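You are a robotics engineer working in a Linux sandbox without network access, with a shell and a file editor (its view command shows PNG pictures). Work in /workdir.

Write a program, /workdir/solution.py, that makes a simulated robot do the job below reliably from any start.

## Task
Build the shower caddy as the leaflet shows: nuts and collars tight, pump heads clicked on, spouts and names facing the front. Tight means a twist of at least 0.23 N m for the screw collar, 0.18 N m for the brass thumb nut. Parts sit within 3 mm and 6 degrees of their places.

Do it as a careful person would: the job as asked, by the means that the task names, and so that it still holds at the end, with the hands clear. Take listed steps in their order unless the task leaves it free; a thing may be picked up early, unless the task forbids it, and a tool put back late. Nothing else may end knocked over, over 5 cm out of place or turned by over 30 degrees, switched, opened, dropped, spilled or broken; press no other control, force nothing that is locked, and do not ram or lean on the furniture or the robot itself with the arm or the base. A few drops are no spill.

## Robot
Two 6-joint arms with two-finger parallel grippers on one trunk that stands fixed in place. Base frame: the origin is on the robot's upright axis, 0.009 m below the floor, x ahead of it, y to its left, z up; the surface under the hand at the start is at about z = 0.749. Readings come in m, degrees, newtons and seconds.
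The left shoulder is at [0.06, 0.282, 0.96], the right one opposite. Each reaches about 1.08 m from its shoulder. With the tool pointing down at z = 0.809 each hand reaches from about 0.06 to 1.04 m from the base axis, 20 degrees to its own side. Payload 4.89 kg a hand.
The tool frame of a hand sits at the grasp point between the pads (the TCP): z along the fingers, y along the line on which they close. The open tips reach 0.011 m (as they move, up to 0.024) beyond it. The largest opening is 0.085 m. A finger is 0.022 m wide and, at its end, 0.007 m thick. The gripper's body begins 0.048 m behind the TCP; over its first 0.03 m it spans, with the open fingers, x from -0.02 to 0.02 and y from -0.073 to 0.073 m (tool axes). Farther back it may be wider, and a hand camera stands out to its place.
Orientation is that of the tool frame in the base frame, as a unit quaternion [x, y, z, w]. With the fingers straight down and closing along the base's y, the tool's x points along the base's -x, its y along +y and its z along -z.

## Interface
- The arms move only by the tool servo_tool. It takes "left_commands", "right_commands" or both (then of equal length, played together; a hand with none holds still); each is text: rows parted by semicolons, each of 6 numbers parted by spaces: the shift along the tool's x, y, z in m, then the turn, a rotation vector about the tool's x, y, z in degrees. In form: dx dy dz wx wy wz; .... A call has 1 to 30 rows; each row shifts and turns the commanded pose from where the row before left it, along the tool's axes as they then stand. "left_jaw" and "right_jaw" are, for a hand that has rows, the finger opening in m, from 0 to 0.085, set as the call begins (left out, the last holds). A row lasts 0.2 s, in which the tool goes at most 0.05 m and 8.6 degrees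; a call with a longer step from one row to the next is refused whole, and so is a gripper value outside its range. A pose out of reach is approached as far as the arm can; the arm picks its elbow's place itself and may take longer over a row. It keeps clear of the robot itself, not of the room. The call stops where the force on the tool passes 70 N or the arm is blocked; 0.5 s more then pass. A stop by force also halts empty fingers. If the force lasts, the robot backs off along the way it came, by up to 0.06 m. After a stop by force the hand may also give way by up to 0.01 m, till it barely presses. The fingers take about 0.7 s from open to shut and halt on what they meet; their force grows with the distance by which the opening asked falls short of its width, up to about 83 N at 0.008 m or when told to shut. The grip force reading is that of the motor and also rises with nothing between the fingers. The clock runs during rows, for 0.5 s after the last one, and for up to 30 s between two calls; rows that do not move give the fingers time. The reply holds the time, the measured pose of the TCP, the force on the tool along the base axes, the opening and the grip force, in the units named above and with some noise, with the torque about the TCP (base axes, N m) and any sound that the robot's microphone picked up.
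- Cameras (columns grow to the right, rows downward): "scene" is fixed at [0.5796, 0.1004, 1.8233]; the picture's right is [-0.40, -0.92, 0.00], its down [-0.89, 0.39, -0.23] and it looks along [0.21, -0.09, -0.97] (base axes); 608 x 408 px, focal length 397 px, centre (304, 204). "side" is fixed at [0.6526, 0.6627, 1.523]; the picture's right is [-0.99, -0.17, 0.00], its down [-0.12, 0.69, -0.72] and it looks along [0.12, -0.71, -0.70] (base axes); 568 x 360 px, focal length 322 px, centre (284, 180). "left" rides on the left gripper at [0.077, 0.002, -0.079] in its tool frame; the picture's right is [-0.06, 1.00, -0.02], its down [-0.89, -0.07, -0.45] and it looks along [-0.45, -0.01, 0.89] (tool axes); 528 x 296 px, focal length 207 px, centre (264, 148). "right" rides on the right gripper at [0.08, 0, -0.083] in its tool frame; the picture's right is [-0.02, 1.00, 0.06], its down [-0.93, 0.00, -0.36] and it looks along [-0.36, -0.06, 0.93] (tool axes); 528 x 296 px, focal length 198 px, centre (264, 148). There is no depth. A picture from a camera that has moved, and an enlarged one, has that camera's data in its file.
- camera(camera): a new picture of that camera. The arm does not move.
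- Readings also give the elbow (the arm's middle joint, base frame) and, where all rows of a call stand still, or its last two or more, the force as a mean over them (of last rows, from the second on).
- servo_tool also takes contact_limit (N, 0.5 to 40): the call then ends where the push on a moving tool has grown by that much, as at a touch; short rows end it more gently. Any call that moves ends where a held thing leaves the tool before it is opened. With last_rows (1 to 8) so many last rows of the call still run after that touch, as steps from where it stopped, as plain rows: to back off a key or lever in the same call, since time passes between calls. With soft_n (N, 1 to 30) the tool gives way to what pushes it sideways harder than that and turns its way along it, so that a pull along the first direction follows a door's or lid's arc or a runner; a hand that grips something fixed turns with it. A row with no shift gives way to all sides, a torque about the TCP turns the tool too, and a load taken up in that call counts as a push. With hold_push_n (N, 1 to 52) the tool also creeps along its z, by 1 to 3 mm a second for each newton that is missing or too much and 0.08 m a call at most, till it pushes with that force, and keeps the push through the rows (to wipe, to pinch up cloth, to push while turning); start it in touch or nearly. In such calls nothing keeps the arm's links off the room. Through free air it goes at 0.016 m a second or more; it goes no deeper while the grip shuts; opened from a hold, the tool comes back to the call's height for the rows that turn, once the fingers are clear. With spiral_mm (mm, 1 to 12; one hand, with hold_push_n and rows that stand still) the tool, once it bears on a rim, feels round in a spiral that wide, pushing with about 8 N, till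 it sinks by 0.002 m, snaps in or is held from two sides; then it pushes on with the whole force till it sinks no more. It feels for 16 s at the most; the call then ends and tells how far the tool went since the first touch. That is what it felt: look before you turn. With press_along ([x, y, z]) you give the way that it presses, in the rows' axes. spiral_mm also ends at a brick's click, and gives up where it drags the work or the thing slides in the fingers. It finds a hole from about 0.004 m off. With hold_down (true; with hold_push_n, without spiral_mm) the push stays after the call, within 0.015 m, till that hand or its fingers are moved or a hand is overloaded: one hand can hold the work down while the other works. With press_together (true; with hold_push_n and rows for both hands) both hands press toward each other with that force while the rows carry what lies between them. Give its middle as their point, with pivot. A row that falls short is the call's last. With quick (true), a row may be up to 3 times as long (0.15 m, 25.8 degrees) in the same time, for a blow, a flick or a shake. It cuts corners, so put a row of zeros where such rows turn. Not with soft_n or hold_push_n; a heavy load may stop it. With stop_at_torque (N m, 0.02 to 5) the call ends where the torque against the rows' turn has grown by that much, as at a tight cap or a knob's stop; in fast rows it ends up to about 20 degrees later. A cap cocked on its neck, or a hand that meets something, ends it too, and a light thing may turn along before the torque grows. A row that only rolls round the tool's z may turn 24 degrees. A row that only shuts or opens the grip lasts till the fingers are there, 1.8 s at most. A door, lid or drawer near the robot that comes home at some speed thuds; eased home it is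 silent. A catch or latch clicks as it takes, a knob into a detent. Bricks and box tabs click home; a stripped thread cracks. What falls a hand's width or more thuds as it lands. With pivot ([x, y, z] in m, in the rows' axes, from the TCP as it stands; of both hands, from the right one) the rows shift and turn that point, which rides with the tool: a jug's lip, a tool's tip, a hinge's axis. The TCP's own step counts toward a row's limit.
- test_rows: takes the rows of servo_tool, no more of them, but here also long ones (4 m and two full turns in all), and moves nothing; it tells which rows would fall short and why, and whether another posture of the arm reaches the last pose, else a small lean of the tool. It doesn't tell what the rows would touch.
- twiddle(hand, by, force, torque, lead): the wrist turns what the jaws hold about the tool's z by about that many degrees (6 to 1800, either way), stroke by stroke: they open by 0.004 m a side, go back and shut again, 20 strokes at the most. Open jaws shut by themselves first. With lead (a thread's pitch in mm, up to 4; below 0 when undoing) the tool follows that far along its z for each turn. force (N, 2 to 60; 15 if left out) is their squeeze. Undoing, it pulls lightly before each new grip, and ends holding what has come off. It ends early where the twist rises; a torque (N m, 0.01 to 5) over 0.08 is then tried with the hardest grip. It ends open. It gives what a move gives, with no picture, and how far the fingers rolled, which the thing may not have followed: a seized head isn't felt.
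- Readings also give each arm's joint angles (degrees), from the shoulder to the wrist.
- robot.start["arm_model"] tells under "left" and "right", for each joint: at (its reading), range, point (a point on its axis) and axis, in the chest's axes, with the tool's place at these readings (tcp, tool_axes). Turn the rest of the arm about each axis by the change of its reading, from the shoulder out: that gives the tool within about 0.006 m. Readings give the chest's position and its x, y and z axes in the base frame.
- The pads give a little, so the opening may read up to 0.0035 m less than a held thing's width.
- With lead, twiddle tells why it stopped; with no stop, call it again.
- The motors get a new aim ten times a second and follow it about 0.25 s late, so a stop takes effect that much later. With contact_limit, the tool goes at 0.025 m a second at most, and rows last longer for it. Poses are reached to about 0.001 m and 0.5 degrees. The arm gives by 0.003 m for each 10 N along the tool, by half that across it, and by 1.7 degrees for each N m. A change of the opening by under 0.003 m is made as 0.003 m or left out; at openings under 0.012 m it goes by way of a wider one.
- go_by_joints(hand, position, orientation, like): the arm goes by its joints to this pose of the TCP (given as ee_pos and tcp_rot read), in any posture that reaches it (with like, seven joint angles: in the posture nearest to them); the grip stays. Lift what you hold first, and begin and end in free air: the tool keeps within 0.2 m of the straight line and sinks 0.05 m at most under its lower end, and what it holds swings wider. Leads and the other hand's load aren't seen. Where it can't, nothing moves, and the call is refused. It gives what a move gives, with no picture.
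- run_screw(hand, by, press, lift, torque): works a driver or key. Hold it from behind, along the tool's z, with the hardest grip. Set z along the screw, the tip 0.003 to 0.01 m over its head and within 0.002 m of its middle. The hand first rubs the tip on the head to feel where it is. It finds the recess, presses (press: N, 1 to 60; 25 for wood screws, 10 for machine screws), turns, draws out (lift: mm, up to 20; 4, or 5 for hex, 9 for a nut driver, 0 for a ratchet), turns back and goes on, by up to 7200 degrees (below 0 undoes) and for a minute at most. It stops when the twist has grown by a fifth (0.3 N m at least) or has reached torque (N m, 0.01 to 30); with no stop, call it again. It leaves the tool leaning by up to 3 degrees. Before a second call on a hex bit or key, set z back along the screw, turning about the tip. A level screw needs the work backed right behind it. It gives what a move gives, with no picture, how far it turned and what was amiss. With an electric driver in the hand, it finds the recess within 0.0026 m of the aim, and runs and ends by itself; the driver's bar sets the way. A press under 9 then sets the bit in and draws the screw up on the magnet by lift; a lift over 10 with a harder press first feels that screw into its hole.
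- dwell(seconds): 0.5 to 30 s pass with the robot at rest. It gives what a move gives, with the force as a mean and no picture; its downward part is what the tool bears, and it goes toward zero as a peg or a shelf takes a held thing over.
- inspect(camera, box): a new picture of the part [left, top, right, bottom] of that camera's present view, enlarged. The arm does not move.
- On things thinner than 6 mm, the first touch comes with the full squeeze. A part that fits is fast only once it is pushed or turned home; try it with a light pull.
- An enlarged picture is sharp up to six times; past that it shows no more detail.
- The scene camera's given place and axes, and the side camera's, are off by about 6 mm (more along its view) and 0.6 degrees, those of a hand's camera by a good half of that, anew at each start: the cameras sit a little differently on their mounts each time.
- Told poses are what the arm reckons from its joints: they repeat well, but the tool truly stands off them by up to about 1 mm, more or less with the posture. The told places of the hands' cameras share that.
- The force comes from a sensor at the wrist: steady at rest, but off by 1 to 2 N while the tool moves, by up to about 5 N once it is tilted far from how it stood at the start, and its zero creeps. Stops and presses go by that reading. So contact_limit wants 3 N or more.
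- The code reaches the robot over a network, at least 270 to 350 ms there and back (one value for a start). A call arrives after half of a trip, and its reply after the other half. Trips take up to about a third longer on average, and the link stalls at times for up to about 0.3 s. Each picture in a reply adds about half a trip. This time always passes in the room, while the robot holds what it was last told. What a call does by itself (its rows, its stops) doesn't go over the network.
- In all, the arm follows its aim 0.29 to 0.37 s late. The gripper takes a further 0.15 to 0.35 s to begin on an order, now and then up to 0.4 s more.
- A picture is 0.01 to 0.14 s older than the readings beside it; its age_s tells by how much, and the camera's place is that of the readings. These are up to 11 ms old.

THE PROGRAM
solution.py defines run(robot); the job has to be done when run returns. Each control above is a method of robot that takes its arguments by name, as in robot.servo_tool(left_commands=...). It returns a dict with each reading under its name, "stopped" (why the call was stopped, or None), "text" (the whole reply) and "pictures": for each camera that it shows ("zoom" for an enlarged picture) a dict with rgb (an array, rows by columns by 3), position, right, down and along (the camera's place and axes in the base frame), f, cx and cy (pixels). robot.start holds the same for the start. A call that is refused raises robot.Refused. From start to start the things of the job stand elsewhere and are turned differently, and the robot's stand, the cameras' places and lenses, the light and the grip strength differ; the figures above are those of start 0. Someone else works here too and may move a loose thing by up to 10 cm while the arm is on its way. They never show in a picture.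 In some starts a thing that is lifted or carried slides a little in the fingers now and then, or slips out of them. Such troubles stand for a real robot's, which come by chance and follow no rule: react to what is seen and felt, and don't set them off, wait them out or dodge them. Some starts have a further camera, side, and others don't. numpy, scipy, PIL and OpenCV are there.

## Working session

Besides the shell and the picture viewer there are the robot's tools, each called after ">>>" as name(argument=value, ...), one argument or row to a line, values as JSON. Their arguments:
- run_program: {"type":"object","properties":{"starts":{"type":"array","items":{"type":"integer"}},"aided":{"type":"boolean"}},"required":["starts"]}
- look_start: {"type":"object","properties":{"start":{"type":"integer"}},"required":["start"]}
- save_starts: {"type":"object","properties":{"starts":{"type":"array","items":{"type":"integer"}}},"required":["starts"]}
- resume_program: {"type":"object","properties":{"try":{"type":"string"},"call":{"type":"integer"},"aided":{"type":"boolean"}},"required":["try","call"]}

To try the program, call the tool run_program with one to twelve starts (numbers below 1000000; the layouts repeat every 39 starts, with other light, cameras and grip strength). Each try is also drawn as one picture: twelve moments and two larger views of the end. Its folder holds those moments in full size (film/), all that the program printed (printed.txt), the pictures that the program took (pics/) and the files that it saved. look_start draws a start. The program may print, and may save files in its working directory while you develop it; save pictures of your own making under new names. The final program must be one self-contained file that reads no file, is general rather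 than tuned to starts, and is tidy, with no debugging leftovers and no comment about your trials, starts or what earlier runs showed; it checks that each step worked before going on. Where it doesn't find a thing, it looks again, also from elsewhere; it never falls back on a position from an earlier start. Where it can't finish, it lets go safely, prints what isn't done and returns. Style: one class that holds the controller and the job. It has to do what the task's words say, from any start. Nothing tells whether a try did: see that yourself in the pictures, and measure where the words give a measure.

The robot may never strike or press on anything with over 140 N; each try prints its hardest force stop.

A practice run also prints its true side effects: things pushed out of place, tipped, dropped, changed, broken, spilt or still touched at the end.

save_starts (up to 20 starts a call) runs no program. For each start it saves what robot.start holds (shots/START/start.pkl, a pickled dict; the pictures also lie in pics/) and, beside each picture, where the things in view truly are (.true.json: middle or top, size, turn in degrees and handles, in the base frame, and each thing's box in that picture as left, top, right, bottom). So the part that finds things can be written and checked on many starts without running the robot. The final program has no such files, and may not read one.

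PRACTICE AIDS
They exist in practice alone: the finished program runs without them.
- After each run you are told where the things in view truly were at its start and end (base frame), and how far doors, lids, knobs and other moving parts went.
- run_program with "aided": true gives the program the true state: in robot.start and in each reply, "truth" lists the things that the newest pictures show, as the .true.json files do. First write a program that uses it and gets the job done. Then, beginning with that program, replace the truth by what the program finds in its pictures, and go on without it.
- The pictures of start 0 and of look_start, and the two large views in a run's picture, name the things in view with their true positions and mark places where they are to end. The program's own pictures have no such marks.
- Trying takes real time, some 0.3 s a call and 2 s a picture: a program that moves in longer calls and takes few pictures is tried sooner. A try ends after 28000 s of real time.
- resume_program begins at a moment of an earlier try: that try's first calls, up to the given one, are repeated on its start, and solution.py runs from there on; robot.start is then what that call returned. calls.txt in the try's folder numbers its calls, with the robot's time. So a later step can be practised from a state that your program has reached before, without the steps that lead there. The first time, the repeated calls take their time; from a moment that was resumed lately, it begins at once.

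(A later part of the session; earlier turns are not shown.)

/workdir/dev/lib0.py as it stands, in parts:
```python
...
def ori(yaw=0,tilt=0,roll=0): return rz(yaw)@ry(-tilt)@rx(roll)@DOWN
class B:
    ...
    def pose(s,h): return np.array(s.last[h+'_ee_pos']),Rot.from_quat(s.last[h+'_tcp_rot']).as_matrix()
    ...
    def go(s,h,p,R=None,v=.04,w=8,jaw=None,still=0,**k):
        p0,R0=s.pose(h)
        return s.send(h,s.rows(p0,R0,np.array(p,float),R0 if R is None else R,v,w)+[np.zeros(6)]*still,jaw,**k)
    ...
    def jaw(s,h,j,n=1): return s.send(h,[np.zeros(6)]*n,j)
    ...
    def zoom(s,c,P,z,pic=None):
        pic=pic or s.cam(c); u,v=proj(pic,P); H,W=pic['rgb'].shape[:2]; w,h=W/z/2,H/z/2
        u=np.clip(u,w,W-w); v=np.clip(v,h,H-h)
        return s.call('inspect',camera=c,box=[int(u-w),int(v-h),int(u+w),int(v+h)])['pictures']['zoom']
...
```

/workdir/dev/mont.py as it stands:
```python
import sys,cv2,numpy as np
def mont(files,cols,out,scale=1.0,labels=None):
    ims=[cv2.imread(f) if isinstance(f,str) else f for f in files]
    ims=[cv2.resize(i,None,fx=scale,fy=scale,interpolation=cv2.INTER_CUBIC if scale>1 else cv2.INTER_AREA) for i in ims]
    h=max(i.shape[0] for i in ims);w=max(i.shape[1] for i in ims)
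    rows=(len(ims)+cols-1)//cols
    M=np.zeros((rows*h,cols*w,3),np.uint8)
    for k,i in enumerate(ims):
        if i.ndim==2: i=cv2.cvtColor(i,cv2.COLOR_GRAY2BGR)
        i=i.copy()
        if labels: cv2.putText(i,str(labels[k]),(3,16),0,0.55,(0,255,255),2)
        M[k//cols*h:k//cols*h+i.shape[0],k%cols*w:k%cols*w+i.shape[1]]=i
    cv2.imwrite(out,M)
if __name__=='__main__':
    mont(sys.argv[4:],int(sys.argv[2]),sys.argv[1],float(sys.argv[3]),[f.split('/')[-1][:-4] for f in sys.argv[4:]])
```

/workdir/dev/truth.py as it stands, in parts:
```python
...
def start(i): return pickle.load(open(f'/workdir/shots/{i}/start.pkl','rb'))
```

```bash
cd /workdir; R=$(ls -d runs/* | tail -1); ls $R $R/pics; cat $R/printed.txt
```

```text
runs/004_start0:
calls.txt
film
film.png
pics
printed.txt
solution.py
x.txt

runs/004_start0/pics:
000_left.json
000_left.png
000_right.json
000_right.png
000_scene.json
000_scene.png
000_side.json
000_side.png
005_right.json
005_right.png
006_zoom.json
006_zoom.png
008_right.json
008_right.png
011_right.json
011_right.png
014_right.json
014_right.png
/workdir/runs/004_start0 True ['Refused', 'start']
time_s: 1.8
left_ee_pos: [0.5992, 0.4495, 1.101]
left_tcp_rot: [0.0, 1.0, -0.003, 0.0]
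left_contact_force: [0.2, 0.9, -0.5]
left_wrist_torque: [-0.14, 0.02, 0.0]
left_finger_gap: 0.0851
left_gripper_force: 0.1
left_joint angles: [-17.7, 4.5, 0.0, 91.5, 95.9, 89.6, -17.7]
left_elbow: [0.094, 0.4231, 1.384]
right_ee_pos: [0.6461, -0.2477, 1.0559]
right_tcp_rot: [0.0, 1.0, 0.0, 0.0]
right_contact_force: [-0.3, -0.4, -0.1]
right_wrist_torque: [0.08, -0.04, 0.02]
right_finger_gap: 0.0851
right_gripper_force: 0.1
right_joint angles: [3.7, 15.1, 0.0, 85.6, 100.7, 90.0, 3.8]
right_elbow: [0.17, -0.406, 1.37]
left joints allow a turn about the tool's z of: [150.0, -190.0]
chest position: [0.0, -0.0001, 0.9601]
chest axes: [[1.0, 0.0001, 0.0001], [-0.0001, 1.0, 0.0001], [-0.0001, -0.0001, 1.0]]
dict_keys(['stopped', 'text', 'time_s', 'left_ee_pos', 'left_tcp_rot', 'left_contact_force', 'left_wrist_torque', 'left_finger_gap', 'left_gripper_force', 'left_joint angles', 'left_elbow', 'right_ee_pos', 'right_tcp_rot', 'right_contact_force', 'right_wrist_torque', 'right_finger_gap', 'right_gripper_force', 'right_joint angles', 'right_elbow', "left joints allow a turn about the tool's z of", 'chest position', 'chest axes', 'pictures']) dict_keys([])
 t 1.8 real 0.99 left [0.5992 0.4495 1.101 ] [ 0.    0.   -0.34] F [0.2, 0.9, -0.5] T [-0.14, 0.02, 0.0] gap 0.0851 0.1 [-17.7, 4.5, 0.0, 91.5, 95.9, 89.6, -17.7] None ["left joints allow a turn about the tool's z of: [150.0, -190.0]"]
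 t 4.3 real 1.38 right [ 0.8501 -0.0498  0.9499] [10.14 -9.91  0.04] F [-0.6, 0.5, 0.6] T [-0.06, -0.12, 0.02] gap 0.0851 0.1 [16.6, 51.9, 0.0, 45.5, 107.2, 91.0, 6.4] None ["right joints allow a turn about the tool's z of: [160.0, -180.0]"]
 t 5.9 real 0.84 right [ 0.8499 -0.05    0.9496] [ 10.01 -10.15   0.15] F [0.4, 0.2, -0.1] T [-0.03, 0.03, 0.01] gap 0.0851 0.1 [16.5, 51.7, 0.0, 46.0, 107.7, 91.0, 6.5] None ["right joints allow a turn about the tool's z of: [160.0, -180.0]"]
cam 0.6833393573760986 taken
zoom 0.5291953086853027
 t 9.2 real 1.32 right [ 0.8498 -0.05    0.9495] [ 10.01 -10.15   0.15] F [0.6, 0.1, -0.1] T [-0.01, 0.06, 0.02] gap 0.0 64.4 [16.5, 51.7, 0.0, 46.0, 107.7, 91.0, 6.5] None ["right joints allow a turn about the tool's z of: [160.0, -180.0]"]
 t 11.8 real 1.42 right [ 0.8498 -0.05    0.9495] [ 10.01 -10.15   0.15] F [0.4, 0.4, 0.0] T [-0.05, 0.02, 0.01] gap 0.0301 0.0 [16.5, 51.7, 0.0, 46.0, 107.7, 91.0, 6.5] None ["right joints allow a turn about the tool's z of: [160.0, -180.0]"]
right hand would fall short: row 1, 2 (row 1: joint 3 at its end (1 is at the shoulder); short by 0.032 m and 0.0 degrees; no clear posture reaches the last pose from here)
 t 14.4 real 0.99 right [ 0.7999 -0.0507  0.9002] [-12.93 -19.94  -0.06] F [0.6, -0.1, -0.4] T [0.02, 0.05, 0.03] gap 0.0301 0.0 [20.4, 45.0, 0.0, 69.3, 131.1, 100.9, 31.7] None ["right joints allow a turn about the tool's z of: [140.0, -200.0]"]
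 t 17.1 real 1.44 right [ 0.6996 -0.1986  0.9508] [-0.12 -0.23  0.23] F [0.1, 0.2, -0.1] T [-0.04, 0.01, 0.02] gap 0.0 66.7 [7.6, 27.7, 0.0, 83.8, 111.8, 89.9, 7.7] None ["right joints allow a turn about the tool's z of: [160.0, -180.0]"]
 t 19.2 real 1.76 right [ 0.6195 -0.3019  0.8013] [-0.12  0.23 -0.34] F [0.2, 0.3, 1.1] T [-0.02, 0.0, 0.02] gap 0.0 66.3 [-1.5, 27.6, 0.0, 110.8, 138.2, 90.3, -1.4] None ["right joints allow a turn about the tool's z of: [170.0, -170.0]"]
touch t 23.3 real 2.91 right [ 0.6193 -0.2999  0.7732] [-0.12  0.23 -0.34] F [0.4, 0.2, 0.4] T [-0.02, -0.01, 0.0] gap 0.0 66.8 [-1.3, 30.7, 0.0, 111.5, 142.0, 90.3, -1.2] stopped in row 16 (right hand): the force on the tool changed by as much as was asked; the commanded pose now lies on the row's line, as far along as the tool got ["right joints allow a turn about the tool's z of: [170.0, -170.0]", "stopped in row 16 (right hand): the force on the tool changed by as much as was asked; the commanded pose now lies on the row's line, as far along as the tool got"]
still t 25.1 real 1.44 right [ 0.6193 -0.2999  0.7732] [-0.12  0.23 -0.34] F [-0.1, -0.1, 0.2] T [0.01, -0.05, 0.01] gap 0.0 66.1 [-1.3, 30.7, 0.0, 111.5, 142.0, 90.3, -1.2] None ["right joints allow a turn about the tool's z of: [170.0, -170.0]"]
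1mm t 26.9 real 1.27 right [ 0.6198 -0.3001  0.7732] [-0.12  0.23 -0.34] F [-0.5, 0.1, 2.7] T [-0.02, -0.06, 0.02] gap 0.0 66.9 [-1.3, 30.8, 0.0, 111.4, 142.0, 90.3, -1.2] None ["right joints allow a turn about the tool's z of: [170.0, -170.0]"]
1mm t 28.7 real 1.27 right [ 0.6198 -0.3001  0.7732] [-0.11  0.11 -0.34] F [-1.3, 0.3, 5.2] T [-0.05, -0.05, 0.03] gap 0.0 66.2 [-1.3, 30.8, 0.0, 111.4, 142.1, 90.3, -1.2] None ["right joints allow a turn about the tool's z of: [170.0, -170.0]"]
1mm t 30.4 real 1.48 right [ 0.6198 -0.3     0.7732] [-0.11  0.11 -0.34] F [-2.0, 0.1, 7.5] T [-0.04, -0.04, 0.01] gap 0.0 66.6 [-1.3, 30.8, 0.0, 111.4, 142.1, 90.3, -1.2] None ["right joints allow a turn about the tool's z of: [170.0, -170.0]"]
0 t 31.9 real 1.20 right [ 0.6198 -0.3     0.7732] [-0.11  0.11 -0.34] F [-2.1, -0.1, 7.6] T [-0.02, -0.07, 0.02] gap 0.0 66.0 [-1.3, 30.8, 0.0, 111.4, 142.1, 90.3, -1.2] None ["right joints allow a turn about the tool's z of: [170.0, -170.0]"]
dwell t 37.9 real 4.25 right [ 0.6198 -0.3     0.7732] [-0.11  0.11 -0.34] F [-1.9, 0.1, 7.6] T [-0.05, -0.01, 0.0] gap 0.0 66.4 [-1.3, 30.8, 0.0, 111.4, 142.1, 90.3, -1.2] None []
-10mm t 39.7 real 1.41 right [ 0.62   -0.3002  0.7802] [-0.12  0.23 -0.34] F [-0.2, 0.6, -0.2] T [-0.08, -0.04, -0.01] gap 0.0 66.2 [-1.3, 30.0, 0.0, 111.2, 141.0, 90.3, -1.2] None ["right joints allow a turn about the tool's z of: [170.0, -170.0]"]
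dwell t 70.5 real 21.79 right [ 0.62   -0.3001  0.7802] [-0.12  0.23 -0.34] F [-0.2, 0.4, -0.1] T [-0.05, -0.06, -0.01] gap 0.0 66.2 [-1.3, 30.0, 0.0, 111.2, 141.0, 90.3, -1.2] None []
```

```bash
cd /workdir; P=runs/004_start0/pics; python3 dev/mont.py view/a.png 2 1.6 $P/005_right.png $P/006_zoom.png $P/008_right.png $P/014_right.png
```

```text
(no output)
```

View /workdir/view/a.png

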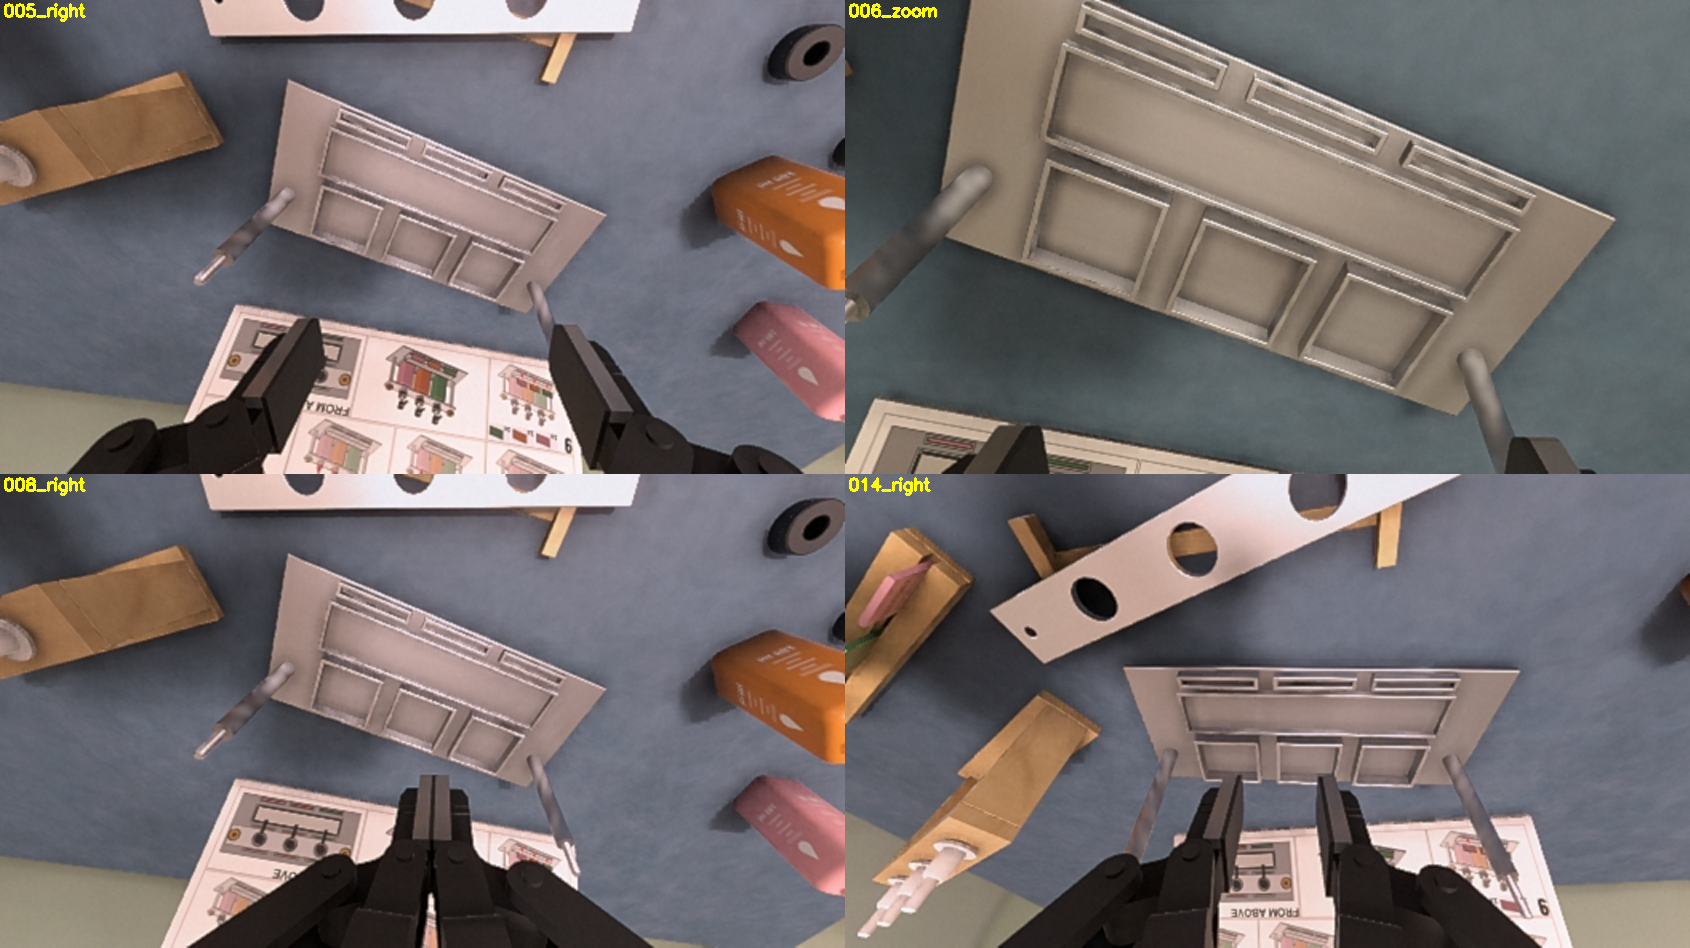

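```bash
cd /workdir; cat >> dev/lib0.py <<'E'
def mount(robot,h):
    s=pickle.load(open('/workdir/shots/%s/start.pkl'%os.getcwd().split('start')[-1].split('_')[0],'rb')); p=s['pictures'][h]; R=Rot.from_quat(s[h+'_tcp_rot']).as_matrix()
    return R.T@(p['position']-s[h+'_ee_pos']),R.T@np.array([p['right'],p['down'],p['along']]).T,p
def fake(b,h):
    t,C,p=mount(b.r,h); P,R=b.pose(h); A=R@C
    return dict(p,position=P+R@t,right=A[:,0],down=A[:,1],along=A[:,2])
def lookat(b,h,T,d,yaw,tilt,zs,roll=0,extra=()):
    t,C,p=mount(b.r,h); R=ori(yaw,tilt,roll)
    pos=np.array(T)-R@(C@np.array([0,-.15,1])/1.011)*d-R@t
    b.go(h,pos,R,still=2)
    e=np.linalg.norm(b.pose(h)[0]-pos)
    if e>.003 or b.last['stopped']: print('short',T,yaw,tilt,e,b.last['stopped'])
    for z in zs: b.zoom(h,T,z,fake(b,h))
    for T,z in extra: b.zoom(h,T,z,fake(b,h))
E
cat > dev/e2.py <<'E'
def run(robot):
    b=B(robot); S=robot.start['pictures']
    b.go('left',[.5,.5,1.1]); b.go('right',[.5,-.5,1.1])
    for T,z in (([.898,-.05,.78],4.5),([.734,-.087,.76],5),([.635,-.028,.76],6),([.738,-.358,.77],6),([.869,-.334,.85],6)):
        b.zoom('scene',T,z,S['scene'])
    h='right'; L=[.734,-.087,.767]; Bs=[.898,-.05,.76]
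    lookat(b,h,L,.30,0,0,[1.8],extra=[([.635,-.028,.76],2)])
    lookat(b,h,L,.33,70,0,[1.2],extra=[([.635,-.028,.76],2)])
    lookat(b,h,L,.33,150,0,[1.6],extra=[([.635,-.028,.76],2)])
    lookat(b,h,L,.33,10,-15,[2],extra=[([.635,-.028,.76],2)])
    lookat(b,h,L,.33,-60,-5,[1.3],extra=[([.635,-.028,.76],2)])
    lookat(b,h,Bs,.32,-13,0,[1.7],extra=[([.898,-.05,.76],4),([.88,-.14,.76],4),([.92,.04,.76],4),([.90,-.18,.87],4)])
    lookat(b,h,Bs,.34,-13,35,[1.7],extra=[([.898,-.05,.76],4),([.88,-.14,.76],4),([.92,.04,.76],4),([.90,-.18,.87],6),([.96,.06,.87],6)])
    lookat(b,h,Bs,.36,-13,55,[1.7],extra=[([.87,-.05,.76],5),([.86,-.14,.76],5),([.90,-.18,.87],6)])
    lookat(b,h,Bs,.38,50,15,[1.5],extra=[([.898,-.05,.76],4),([.90,-.18,.87],5)])
    P=[.869,-.334,.88]
    lookat(b,h,P,.22,20,0,[2.5,6])
    lookat(b,h,[.869,-.334,.83],.32,20,60,[2],extra=[(P,6),([.869,-.334,.78],5)])
    N=[.738,-.358,.77]
    lookat(b,h,N,.24,20,40,[2,5],extra=[([.711,-.277,.77],5),([.765,-.439,.77],5),([.655,-.388,.757],5),([.632,-.205,.755],5)])
    lookat(b,h,N,.27,20,-15,[2,5],extra=[([.655,-.388,.757],6),([.632,-.205,.755],6)])
    lookat(b,h,N,.30,170,10,[2,5],extra=[([.711,-.277,.77],5),([.765,-.439,.77],5)])
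    b.go(h,[.6,-.25,1.0],ori(0,0))
    lookat(b,h,[.632,-.205,.755],.22,0,55,[6])
    b.go(h,[.6,-.25,1.0],ori(0,0))
    h='left'
    b.go(h,[.55,.25,1.0])
    lookat(b,h,[.665,.134,.759],.24,-40,55,[5],extra=[([.659,.233,.759],5),([.727,.182,.757],6),([.825,.216,.813],3),([.825,.216,.86],6)])
    lookat(b,h,[.68,.2,.759],.26,0,-15,[2],extra=[([.665,.134,.759],5),([.659,.233,.759],5),([.727,.182,.757],6)])
    lookat(b,h,[.825,.216,.87],.22,0,-12,[4])
    b.go(h,[.60,.25,1.0],ori(0,0),jaw=.03)
    b.go('right',[.45,-.15,1.12],ori(75,70),still=2)
    b.zoom('right',[.6,.25,1.12],1.5,fake(b,'right'))
    b.go(h,[.60,.25,1.0],ori(75,0),still=2)
    for j in (.085,.055,.03,.005):
        b.jaw(h,j); b.zoom('right',[.6,.25,1.07],3.5,fake(b,'right'))
    b.go(h,[.60,.25,1.0],ori(-15,0),still=2)
    b.zoom('right',[.58,.25,1.07],3.5,fake(b,'right'))
    b.zoom('right',[.58,.25,1.15],1.5,fake(b,'right'))
E
cat dev/lib0.py dev/e2.py > solution.py
```

```text
(no output)
```

>>> run_program(
  starts=[0],
)

```text
start 0: the program ran to its end; ended at 132 s after 101 calls; force stops 0; side effects: none; picture: runs/005_start0/film.png
truly, at the start (base frame, m): caddy base middle [0.898, -0.05, 0.816], turned -103.0 degrees; green caddy bottle middle [0.801, 0.374, 0.813], turned 141.0 degrees; dip tube pump middle [0.847, -0.282, 0.832], turned -121.0 degrees; green name plate middle [0.738, -0.358, 0.77], turned -71.0 degrees; orange caddy bottle middle [0.825, 0.216, 0.813], turned -49.0 degrees; dip tube pump middle [0.869, -0.334, 0.832], turned 146.0 degrees; orange name plate middle [0.765, -0.439, 0.77], turned -71.0 degrees; pink caddy bottle middle [0.96, 0.333, 0.813], turned -91.0 degrees; dip tube pump middle [0.891, -0.386, 0.832], turned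 96.0 degrees; pink name plate middle [0.711, -0.277, 0.77], turned 109.0 degrees; lock plate middle [0.734, -0.087, 0.764], turned -81.0 degrees; white drip tray middle [0.635, -0.028, 0.758], turned -95.0 degrees; screw collar middle [0.727, 0.182, 0.757], turned -94.0 degrees; pump head middle [0.665, 0.134, 0.759], turned -39.0 degrees; screw collar middle [0.655, -0.388, 0.757], turned -75.0 degrees; pump head middle [0.659, 0.233, 0.759], turned -88.0 degrees
truly, at the end (base frame, m): caddy base middle [0.898, -0.05, 0.816], turned -103.0 degrees; green caddy bottle middle [0.801, 0.374, 0.813], turned 141.0 degrees; dip tube pump middle [0.847, -0.282, 0.832], turned -121.0 degrees; green name plate middle [0.738, -0.358, 0.77], turned -71.0 degrees; orange caddy bottle middle [0.825, 0.216, 0.813], turned -49.0 degrees; dip tube pump middle [0.869, -0.334, 0.832], turned 146.0 degrees; orange name plate middle [0.765, -0.439, 0.77], turned -71.0 degrees; pink caddy bottle middle [0.96, 0.333, 0.813], turned -91.0 degrees; dip tube pump middle [0.891, -0.386, 0.832], turned 96.0 degrees; pink name plate middle [0.711, -0.277, 0.77], turned 109.0 degrees; lock plate middle [0.734, -0.087, 0.764], turned -81.0 degrees; white drip tray middle [0.635, -0.028, 0.758], turned -95.0 degrees; screw collar middle [0.727, 0.182, 0.757], turned -94.0 degrees; pump head middle [0.665, 0.134, 0.759], turned -39.0 degrees; screw collar middle [0.655, -0.388, 0.757], turned -75.0 degrees; pump head middle [0.659, 0.233, 0.759], turned -88.0 degrees
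short [0.734, -0.087, 0.767] 10 -15 0.014124762285926951 None
short [0.898, -0.05, 0.76] -13 0 0.06187788238188164 None
short [0.825, 0.216, 0.87] 0 -12 0.006377111482572307 None
```

```bash
cd /workdir; R=$(ls -d runs/* | tail -1); echo $R; cat $R/printed.txt; python3 dev/mont.py view/a.png 8 .42 $R/pics/*zoom.png
```

```text
runs/005_start0
short [0.734, -0.087, 0.767] 10 -15 0.014124762285926951 None
short [0.898, -0.05, 0.76] -13 0 0.06187788238188164 None
short [0.825, 0.216, 0.87] 0 -12 0.006377111482572307 None
```

View /workdir/view/a.png

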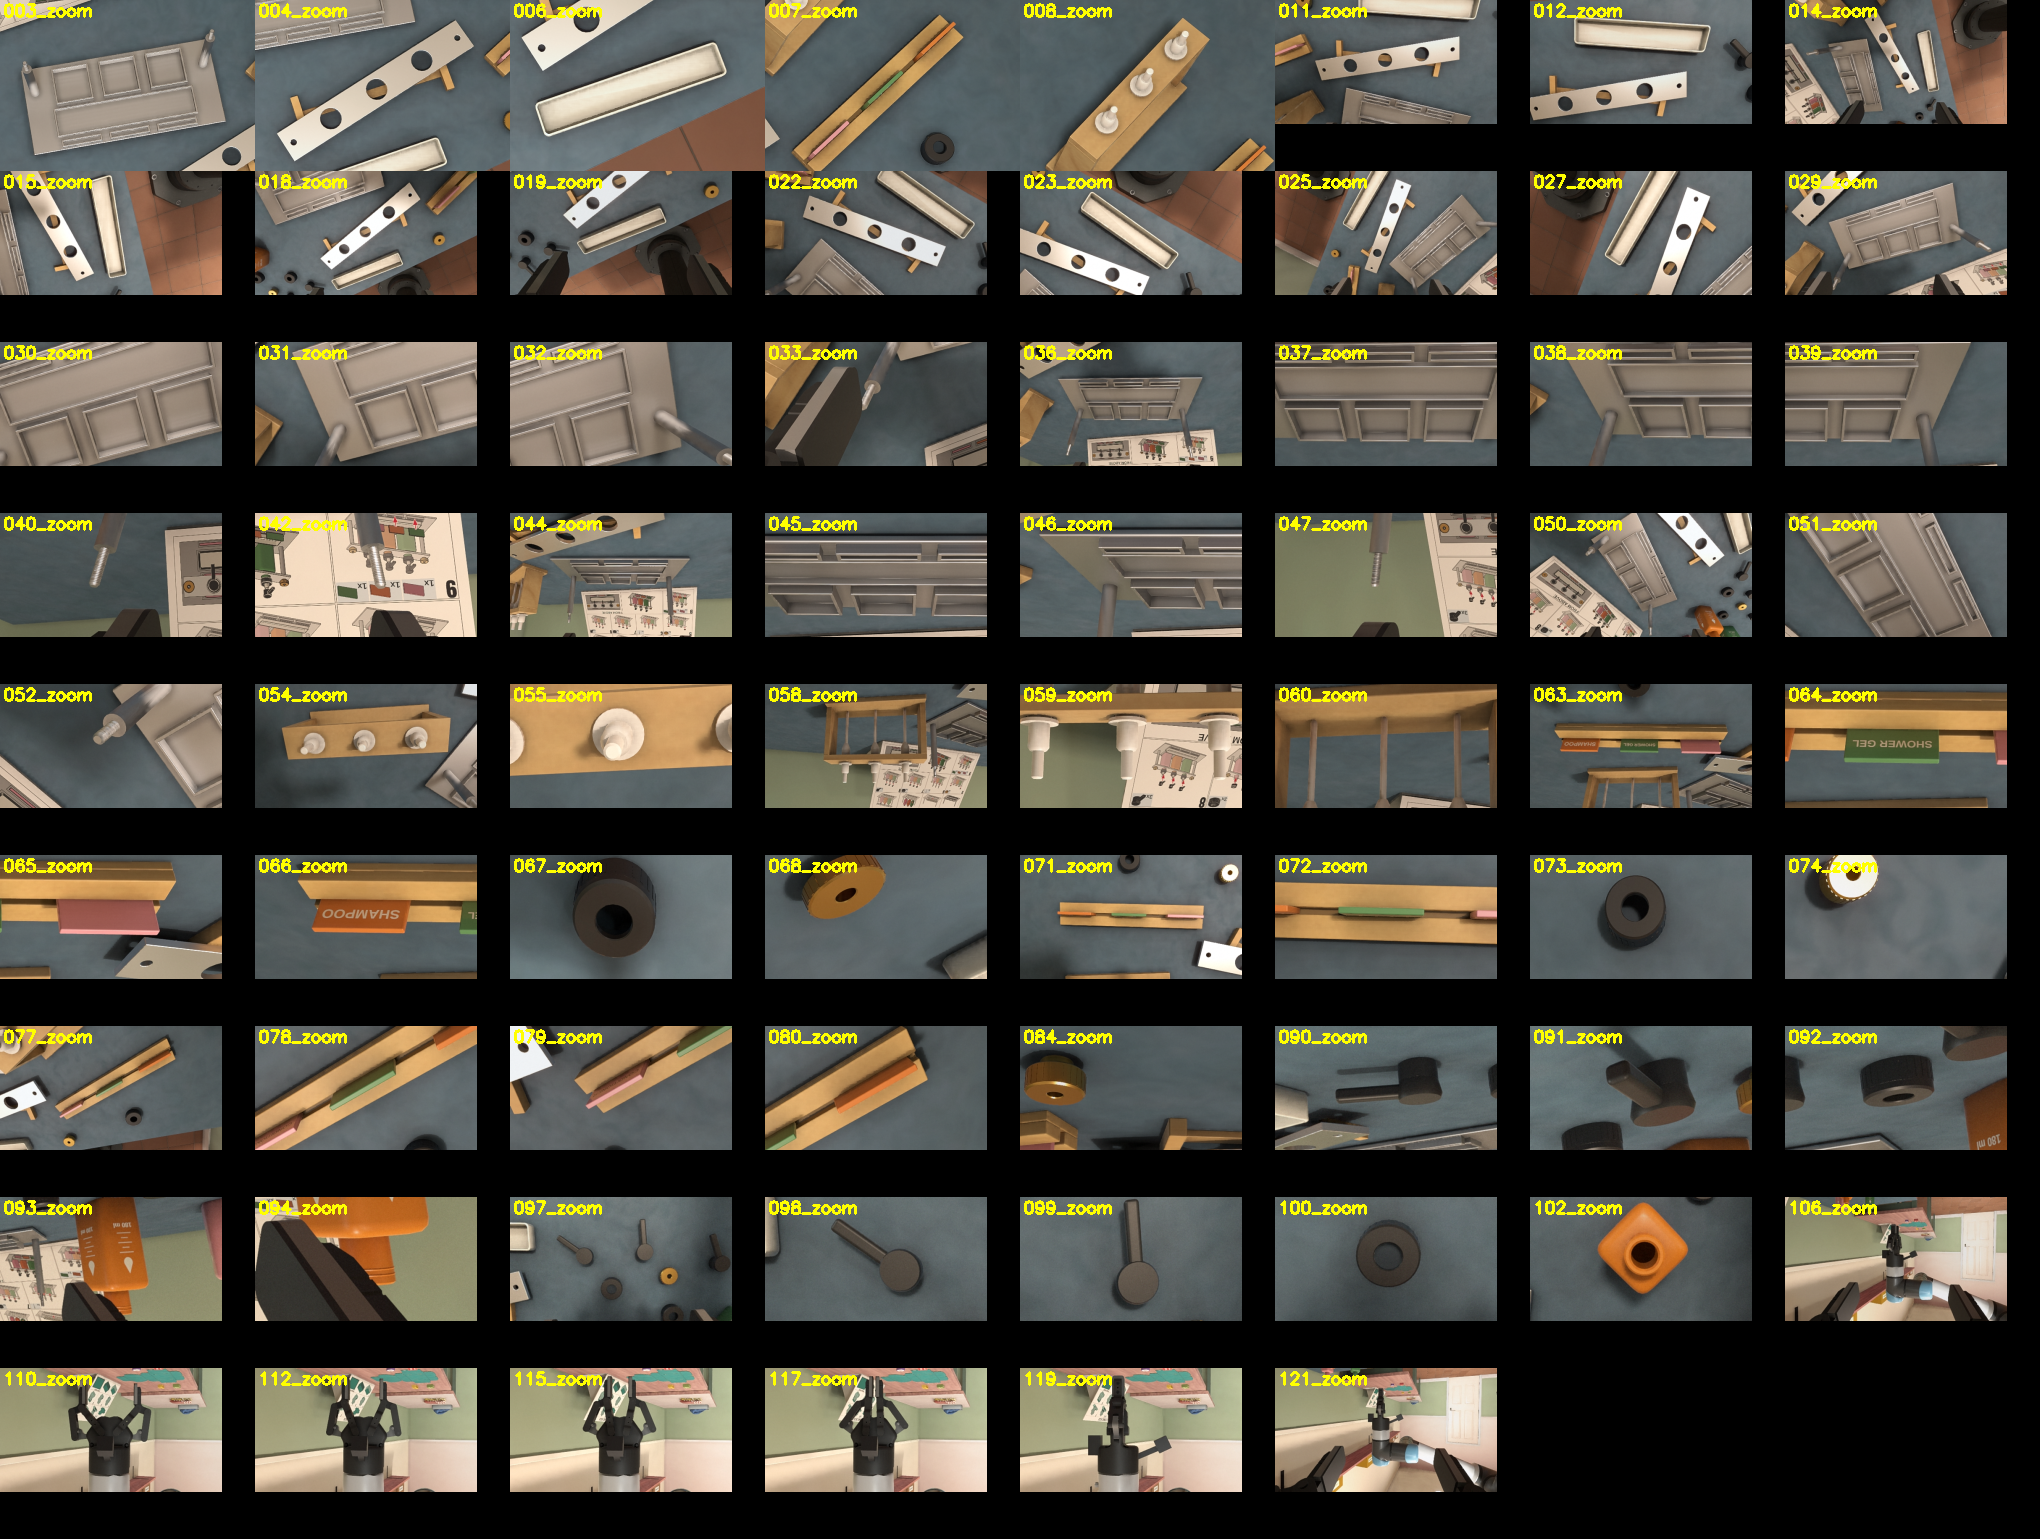

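```bash
cd /workdir; cat > dev/vis.py <<'E'
import json,glob,numpy as np,cv2,pickle
from scipy.spatial.transform import Rotation as Rot
from scipy.optimize import least_squares
from scipy import ndimage as ndi
from mont import mont
class V:
    def __init__(s,run,n,cam):
        f=glob.glob(f'/workdir/runs/{run}*/pics/{n:03d}_*.png')[0]; j=json.load(open(f[:-3]+'json'))
        s.bgr=cv2.imread(f); s.im=cv2.GaussianBlur(s.bgr.astype(np.float32),(0,0),.7); s.cam=cam; s.n=n
        s.p0=np.array(j['position']); s.R0=Rot.from_matrix(np.array([j['right'],j['down'],j['along']]).T).as_matrix(); s.f=j['f']; s.c=np.array([j['cx'],j['cy']])-.5
        s.fix(np.zeros(6))
    def fix(s,x): s.p=s.p0+s.R0@x[:3]*1e-3; s.R=s.R0@Rot.from_rotvec(x[3:6],degrees=True).as_matrix(); return s
    def proj(s,P):
        d=(P-s.p)@s.R; return s.c+s.f*d[...,:2]/d[...,2:]
    def ray(s,uv): return s.R@np.r_[(np.array(uv)-s.c)/s.f,1]
def seg(a,b,n):
    t=(np.arange(n)+.5)[:,None]/n; a=np.array(a,float); b=np.array(b,float)
    return np.c_[a+(b-a)*t,np.tile((b-a)/np.linalg.norm(b-a),(n,1))]
def circ(c,r,n,a0=0,a1=360):
    a=np.radians(a0+(a1-a0)*(np.arange(n)+.5)/n); return np.c_[c[0]+r*np.cos(a),c[1]+r*np.sin(a),a*0+c[2],-np.sin(a),np.cos(a),a*0]
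def rect(x,y,a,b,z,n,m,r=0):
    return np.vstack([seg([x-a+r,y+k*b,z],[x+a-r,y+k*b,z],n) for k in(-1,1)]+[seg([x+k*a,y-b+r,z],[x+k*a,y+b-r,z],m) for k in(-1,1)])
def world(E,x,y,z,yaw,s):
    R=Rot.from_euler('z',yaw,degrees=True).as_matrix(); return np.c_[(E[:,:3]@R.T*s+[x,y,z])*1e-3,E[:,3:]@R.T]
def local(p,x,y,z,yaw,s):
    return (p*1e3-[x,y,z])@Rot.from_euler('z',yaw,degrees=True).as_matrix()/s
def match(v,E,sig):
    u=v.proj(E[:,:3]); t=v.proj(E[:,:3]+E[:,3:]*1e-4)-u; t/=np.linalg.norm(t,axis=1)[:,None]; n=np.c_[-t[:,1],t[:,0]]
    d=np.arange(-2.5*sig-1,2.5*sig+1.01,.25); G=u[:,None]+d[:,None]*n[:,None]
    S=sum(cv2.remap(v.im,*(G+k*t[:,None]).astype(np.float32).transpose(2,0,1),cv2.INTER_CUBIC,borderMode=cv2.BORDER_REPLICATE) for k in(-1.5,0,1.5))/3
    g=np.linalg.norm(ndi.gaussian_filter1d(S,2,axis=1,order=1),axis=2)*4
    pk=(g[:,1:-1]>=g[:,2:])&(g[:,1:-1]>g[:,:-2]); sc=pk*g[:,1:-1]*np.exp(-.5*(d[1:-1]/sig)**2)
    k=sc.argmax(1)+1; i=np.arange(len(u)); a,b,c=g[i,k-1],g[i,k],g[i,k+1]
    off=d[k]+.25*np.clip(.5*(a-c)/np.minimum(a-2*b+c,-1e-6),-1,1)
    H,W=v.im.shape[:2]; ok=(sc.max(1)>.5)&(b>2)&(u[:,0]>3)&(u[:,0]<W-4)&(u[:,1]>3)&(u[:,1]<H-4)
    return u+off[:,None]*n,n,ok*np.minimum(b/10,1)
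def fit(views,model,P,free,sigs=(8,5,3,2,1.5,1,1),prior={},verbose=True):
    """model(P,v)->(E world, visible)"""
    P=dict(P); P0=dict(P)
    def setv(P,v): v.fix(np.array([P.get(f'{v.cam}{i}',0.) for i in range(6)])); v.p=v.p+1e-3*np.array([P.get(f'v{v.n}_{i}',0) for i in range(3)])
    for sig in sigs:
        M=[]
        for v in views:
            setv(P,v); E,vis=model(P,v); q,n,w=match(v,E,sig); M.append((q,n,w*vis))
        def res(x,split=False):
            Q=dict(P,**dict(zip(free,x))); out=[]
            for v,(q,n,w) in zip(views,M):
                setv(Q,v); out.append((((v.proj(model(Q,v)[0][:,:3])-q)*n).sum(1)*w)[w>0])
            return out if split else np.concatenate(out+[[(Q[k]-P0.get(k,0))/s*.3 for k,s in prior.items()]])
        r=least_squares(res,[P.get(k,0.) for k in free],loss='cauchy',f_scale=sig*.4,diff_step=None,max_nfev=8,x_scale='jac')
        P.update(zip(free,r.x))
    if verbose:
        print(' '.join(f'{k}={P[k]:.{4 if k=="s" else 2}f}' for k in free)); print('  res',[(v.n,len(e),round(float(np.median(abs(e))),2)) for v,e in zip(views,res(r.x,True)) if len(e)])
    for v in views: setv(P,v)
    return P
def draw(v,E,vis=None,k=1.):
    im=cv2.resize(v.bgr,None,fx=k,fy=k,interpolation=cv2.INTER_CUBIC)
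    for u in v.proj(E[:,:3] if vis is None else E[vis>0,:3]):
        if abs(u).max()<3000: cv2.circle(im,tuple(np.round(((u+.5)*k-.5)*16).astype(int)),12,(0,0,255),-1,cv2.LINE_AA,4)
    return im
def plane(v,o,a,b,ra,rb,res,grid=10,gam=1):
    """rectify on plane o+a*i+b*j (mm ranges), b up"""
    A,B=np.meshgrid(np.arange(ra[0],ra[1],res),np.arange(rb[1],rb[0],-res))
    uv=v.proj(o+(A[...,None]*a+B[...,None]*b)*1e-3).astype(np.float32)
    im=cv2.remap(v.bgr,uv[...,0],uv[...,1],cv2.INTER_CUBIC); im=(255*(im/255.)**gam).astype(np.uint8); g=im.copy()
    for x in range(int(np.ceil(ra[0]/grid))*grid,int(ra[1]),grid):
        c=int(round((x-ra[0])/res)); cv2.line(g,(c,0),(c,9999),(255,255,0),1)
    for y in range(int(np.ceil(rb[0]/grid))*grid,int(rb[1]),grid):
        c=int(round((rb[1]-y)/res)); cv2.line(g,(0,c),(9999,c),(255,255,0),1)
    im=cv2.addWeighted(im,.72,g,.28,0)
    for x in range(int(np.ceil(ra[0]/grid))*grid,int(ra[1]),grid): cv2.putText(im,str(x),(int((x-ra[0])/res)+1,im.shape[0]-3),0,.35,(0,255,255))
    for y in range(int(np.ceil(rb[0]/grid))*grid,int(rb[1]),grid): cv2.putText(im,str(y),(1,int((rb[1]-y)/res)-1),0,.35,(0,255,255))
    return im
E
cat > dev/g1.py <<'E'
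from vis import *
P=dict(x=734,y=-87,z=749.2,yaw=-81,s=1.031,a=138,b=21,p=66,r=13,q=124,h=3.4,top=18)
def plate(P,v):
    E=np.vstack([rect(0,0,P['a'],P['b'],P['top'],30,8)]+[circ([k*P['p'],0,P['top']],P['r'],24) for k in(-1,0,1)]+[circ([k*P['q'],0,P['top']],P['h'],10) for k in(-1,1)])
    return world(E,P['x'],P['y'],P['z'],P['yaw'],P['s']),np.ones(len(E))
vs=[V('005',n,'r') for n in (11,12,14,15,18,19,22,23,25,27,29,50)]
C=[f'r{i}' for i in range(6)]
P=fit(vs,plate,P,C+['yaw'],(10,8,6,4),prior={**{f'r{i}':1 for i in range(3)}})
P=fit(vs,plate,P,C+'x y z yaw a b p r q h'.split(),(3,2,1.5,1,1))
pickle.dump(P,open('/tmp/P1.pkl','wb'))
mont([draw(v,*plate(P,v)) for v in vs[:9]],3,'/workdir/view/a.png')
E
cd dev; python3 g1.py
```

```text
r0=1.27 r1=5.21 r2=-0.36 r3=0.19 r4=0.27 r5=-0.11 yaw=-81.12
  res [(11, 168, 0.51), (12, 160, 0.57), (14, 168, 0.4), (15, 141, 0.72), (18, 168, 0.45), (19, 102, 0.51), (22, 168, 0.54), (23, 142, 0.49), (25, 168, 0.38), (27, 111, 0.69), (29, 91, 0.72), (50, 101, 0.49)]
r0=1.70 r1=2.37 r2=-1.91 r3=-0.29 r4=0.23 r5=-0.21 x=733.70 y=-87.23 z=747.71 yaw=-81.06 a=137.81 b=20.93 p=69.83 r=13.33 q=125.80 h=3.41
  res [(11, 168, 0.1), (12, 161, 0.11), (14, 168, 0.17), (15, 142, 0.15), (18, 168, 0.11), (19, 102, 0.07), (22, 168, 0.1), (23, 142, 0.1), (25, 168, 0.14), (27, 108, 0.11), (29, 92, 0.13), (50, 101, 0.11)]
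```

View /workdir/view/a.png

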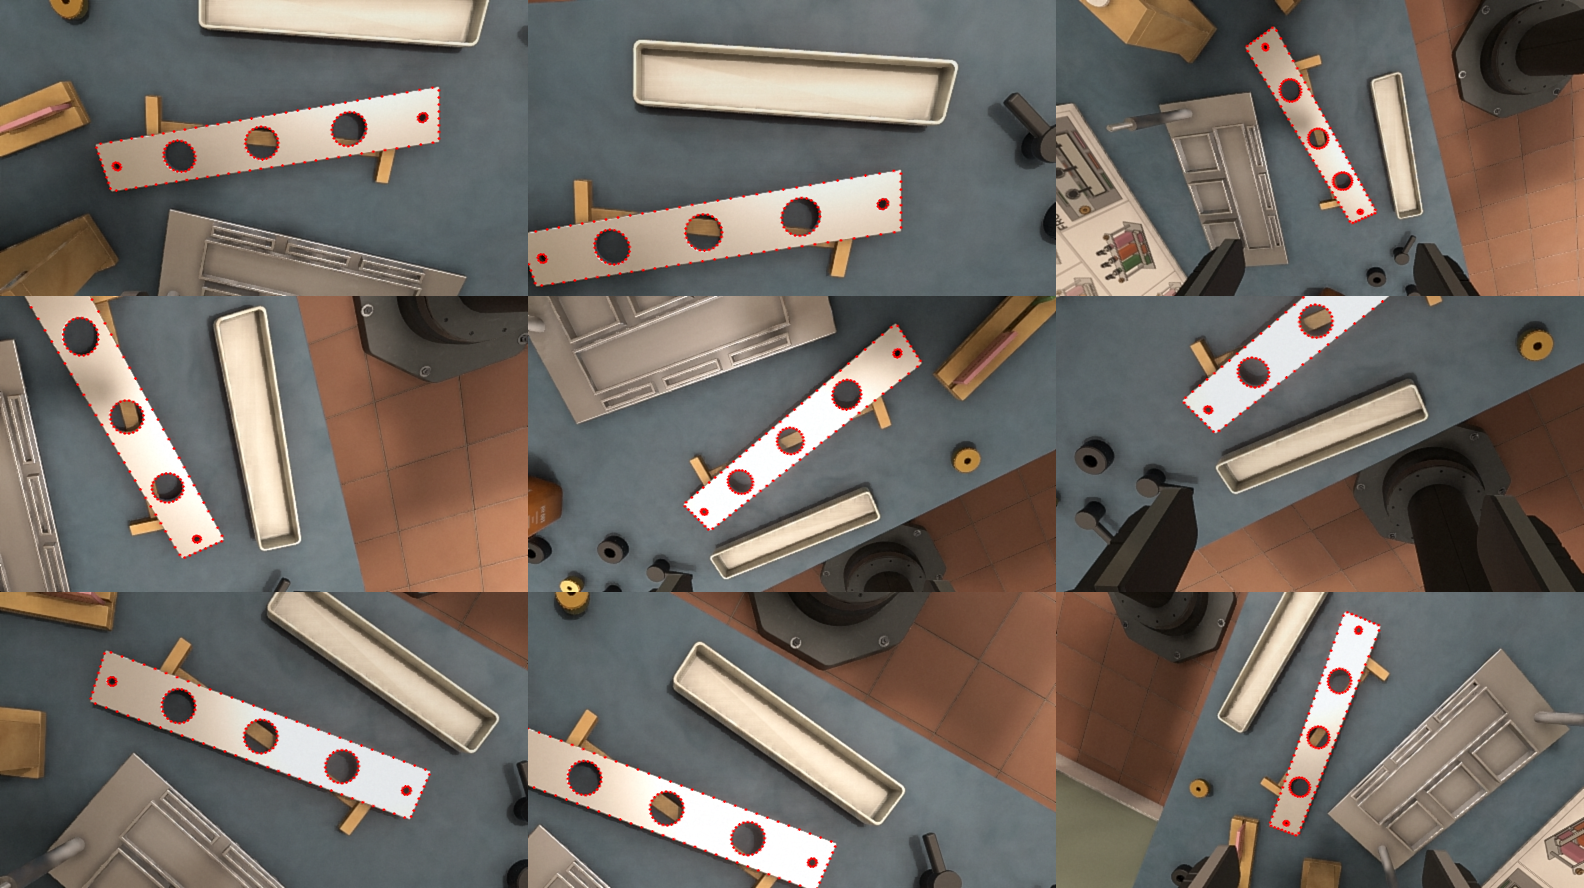

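```bash
cd /workdir/dev; cat > g2.py <<'E'
from vis import *
P=pickle.load(open('/tmp/P1.pkl','rb'))
P.update(a=138,b=21,p=70,q=126,r=13.35,h=3.42,s=1.0293,bx=898,by=-50,byaw=-103,bz=749,A=142,B=66,T=3)
def plate(P,v):
    E=np.vstack([rect(0,0,P['a'],P['b'],P['top'],30,8)]+[circ([k*P['p'],0,P['top']],P['r'],24) for k in(-1,0,1)]+[circ([k*P['q'],0,P['top']],P['h'],10) for k in(-1,1)])
    return world(E,P['x'],P['y'],P['z'],P['yaw'],P['s']),np.ones(len(E))
def both(P,v):
    E=np.vstack([plate(P,v)[0],world(rect(0,0,P['A'],P['B'],P['T'],30,16),P['bx'],P['by'],P['bz'],P['byaw'],P['s'])]); return E,np.ones(len(E))
vs=[V('005',n,'r') for n in (11,12,14,15,18,19,22,23,25,27,29,36,44,50)]
C=[f'r{i}' for i in range(6)]
P=fit(vs,both,P,'bx by byaw'.split(),(4,2))
P=fit(vs,both,P,C+'x y z yaw s bx by byaw T A B'.split(),(2,1.5,1,1))
sv=[V('005',n,'s') for n in (3,4)]
P=fit(sv,both,P,['s3','s4'],(25,20,15,10,8))
P=fit(sv,both,P,[f's{i}' for i in range(6)],(6,4,2,1,1))
pickle.dump(P,open('/tmp/P2.pkl','wb'))
R=Rot.from_euler('z',P['byaw'],degrees=True).as_matrix()*P['s']; o=np.array([P['bx'],P['by'],P['bz']])*1e-3
fx=lambda c:np.array([P[f'{c}{i}'] for i in range(6)])
a=plane(V('005',38,'r').fix(fx('r')),o+R[:,2]*.012,R[:,0],R[:,1],(20,150),(-70,70),.18)
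b=plane(V('005',31,'r').fix(fx('r')),o+R[:,2]*.012,R[:,0],R[:,1],(20,150),(-70,70),.18)
c=plane(V('005',47,'r').fix(fx('r')),o+R[:,1]*.033,R[:,0],R[:,2],(110,142),(90,140),.08,5)
mont([a,b,c],3,'/workdir/view/a.png')
mont([V('005',n,'r').bgr[::-1,::-1] for n in (46,51,45,59)],2,'/workdir/view/b.png',1.7)
E
python3 g2.py
```

```text
bx=899.17 by=-50.16 byaw=-103.36
  res [(11, 212, 0.17), (12, 161, 0.13), (14, 255, 0.21), (15, 168, 0.16), (18, 211, 0.14), (19, 102, 0.07), (22, 205, 0.14), (23, 151, 0.13), (25, 260, 0.19), (27, 121, 0.15), (29, 184, 0.24), (36, 151, 0.94), (44, 225, 0.81), (50, 189, 0.16)]
r0=2.15 r1=2.84 r2=-2.05 r3=-0.22 r4=0.14 r5=-0.18 x=733.72 y=-87.24 z=748.25 yaw=-81.10 s=1.0284 bx=897.92 by=-50.63 byaw=-103.40 T=6.32 A=141.70 B=65.78
  res [(11, 211, 0.11), (12, 161, 0.14), (14, 253, 0.21), (15, 168, 0.13), (18, 211, 0.1), (19, 102, 0.08), (22, 203, 0.11), (23, 151, 0.12), (25, 260, 0.16), (27, 121, 0.17), (29, 184, 0.13), (36, 152, 0.18), (44, 225, 0.22), (50, 190, 0.1)]
s3=0.25 s4=0.51
  res [(3, 132, 1.21), (4, 193, 0.81)]
s0=6.58 s1=0.65 s2=-12.69 s3=0.28 s4=0.10 s5=0.15
  res [(3, 129, 0.32), (4, 195, 0.39)]
```

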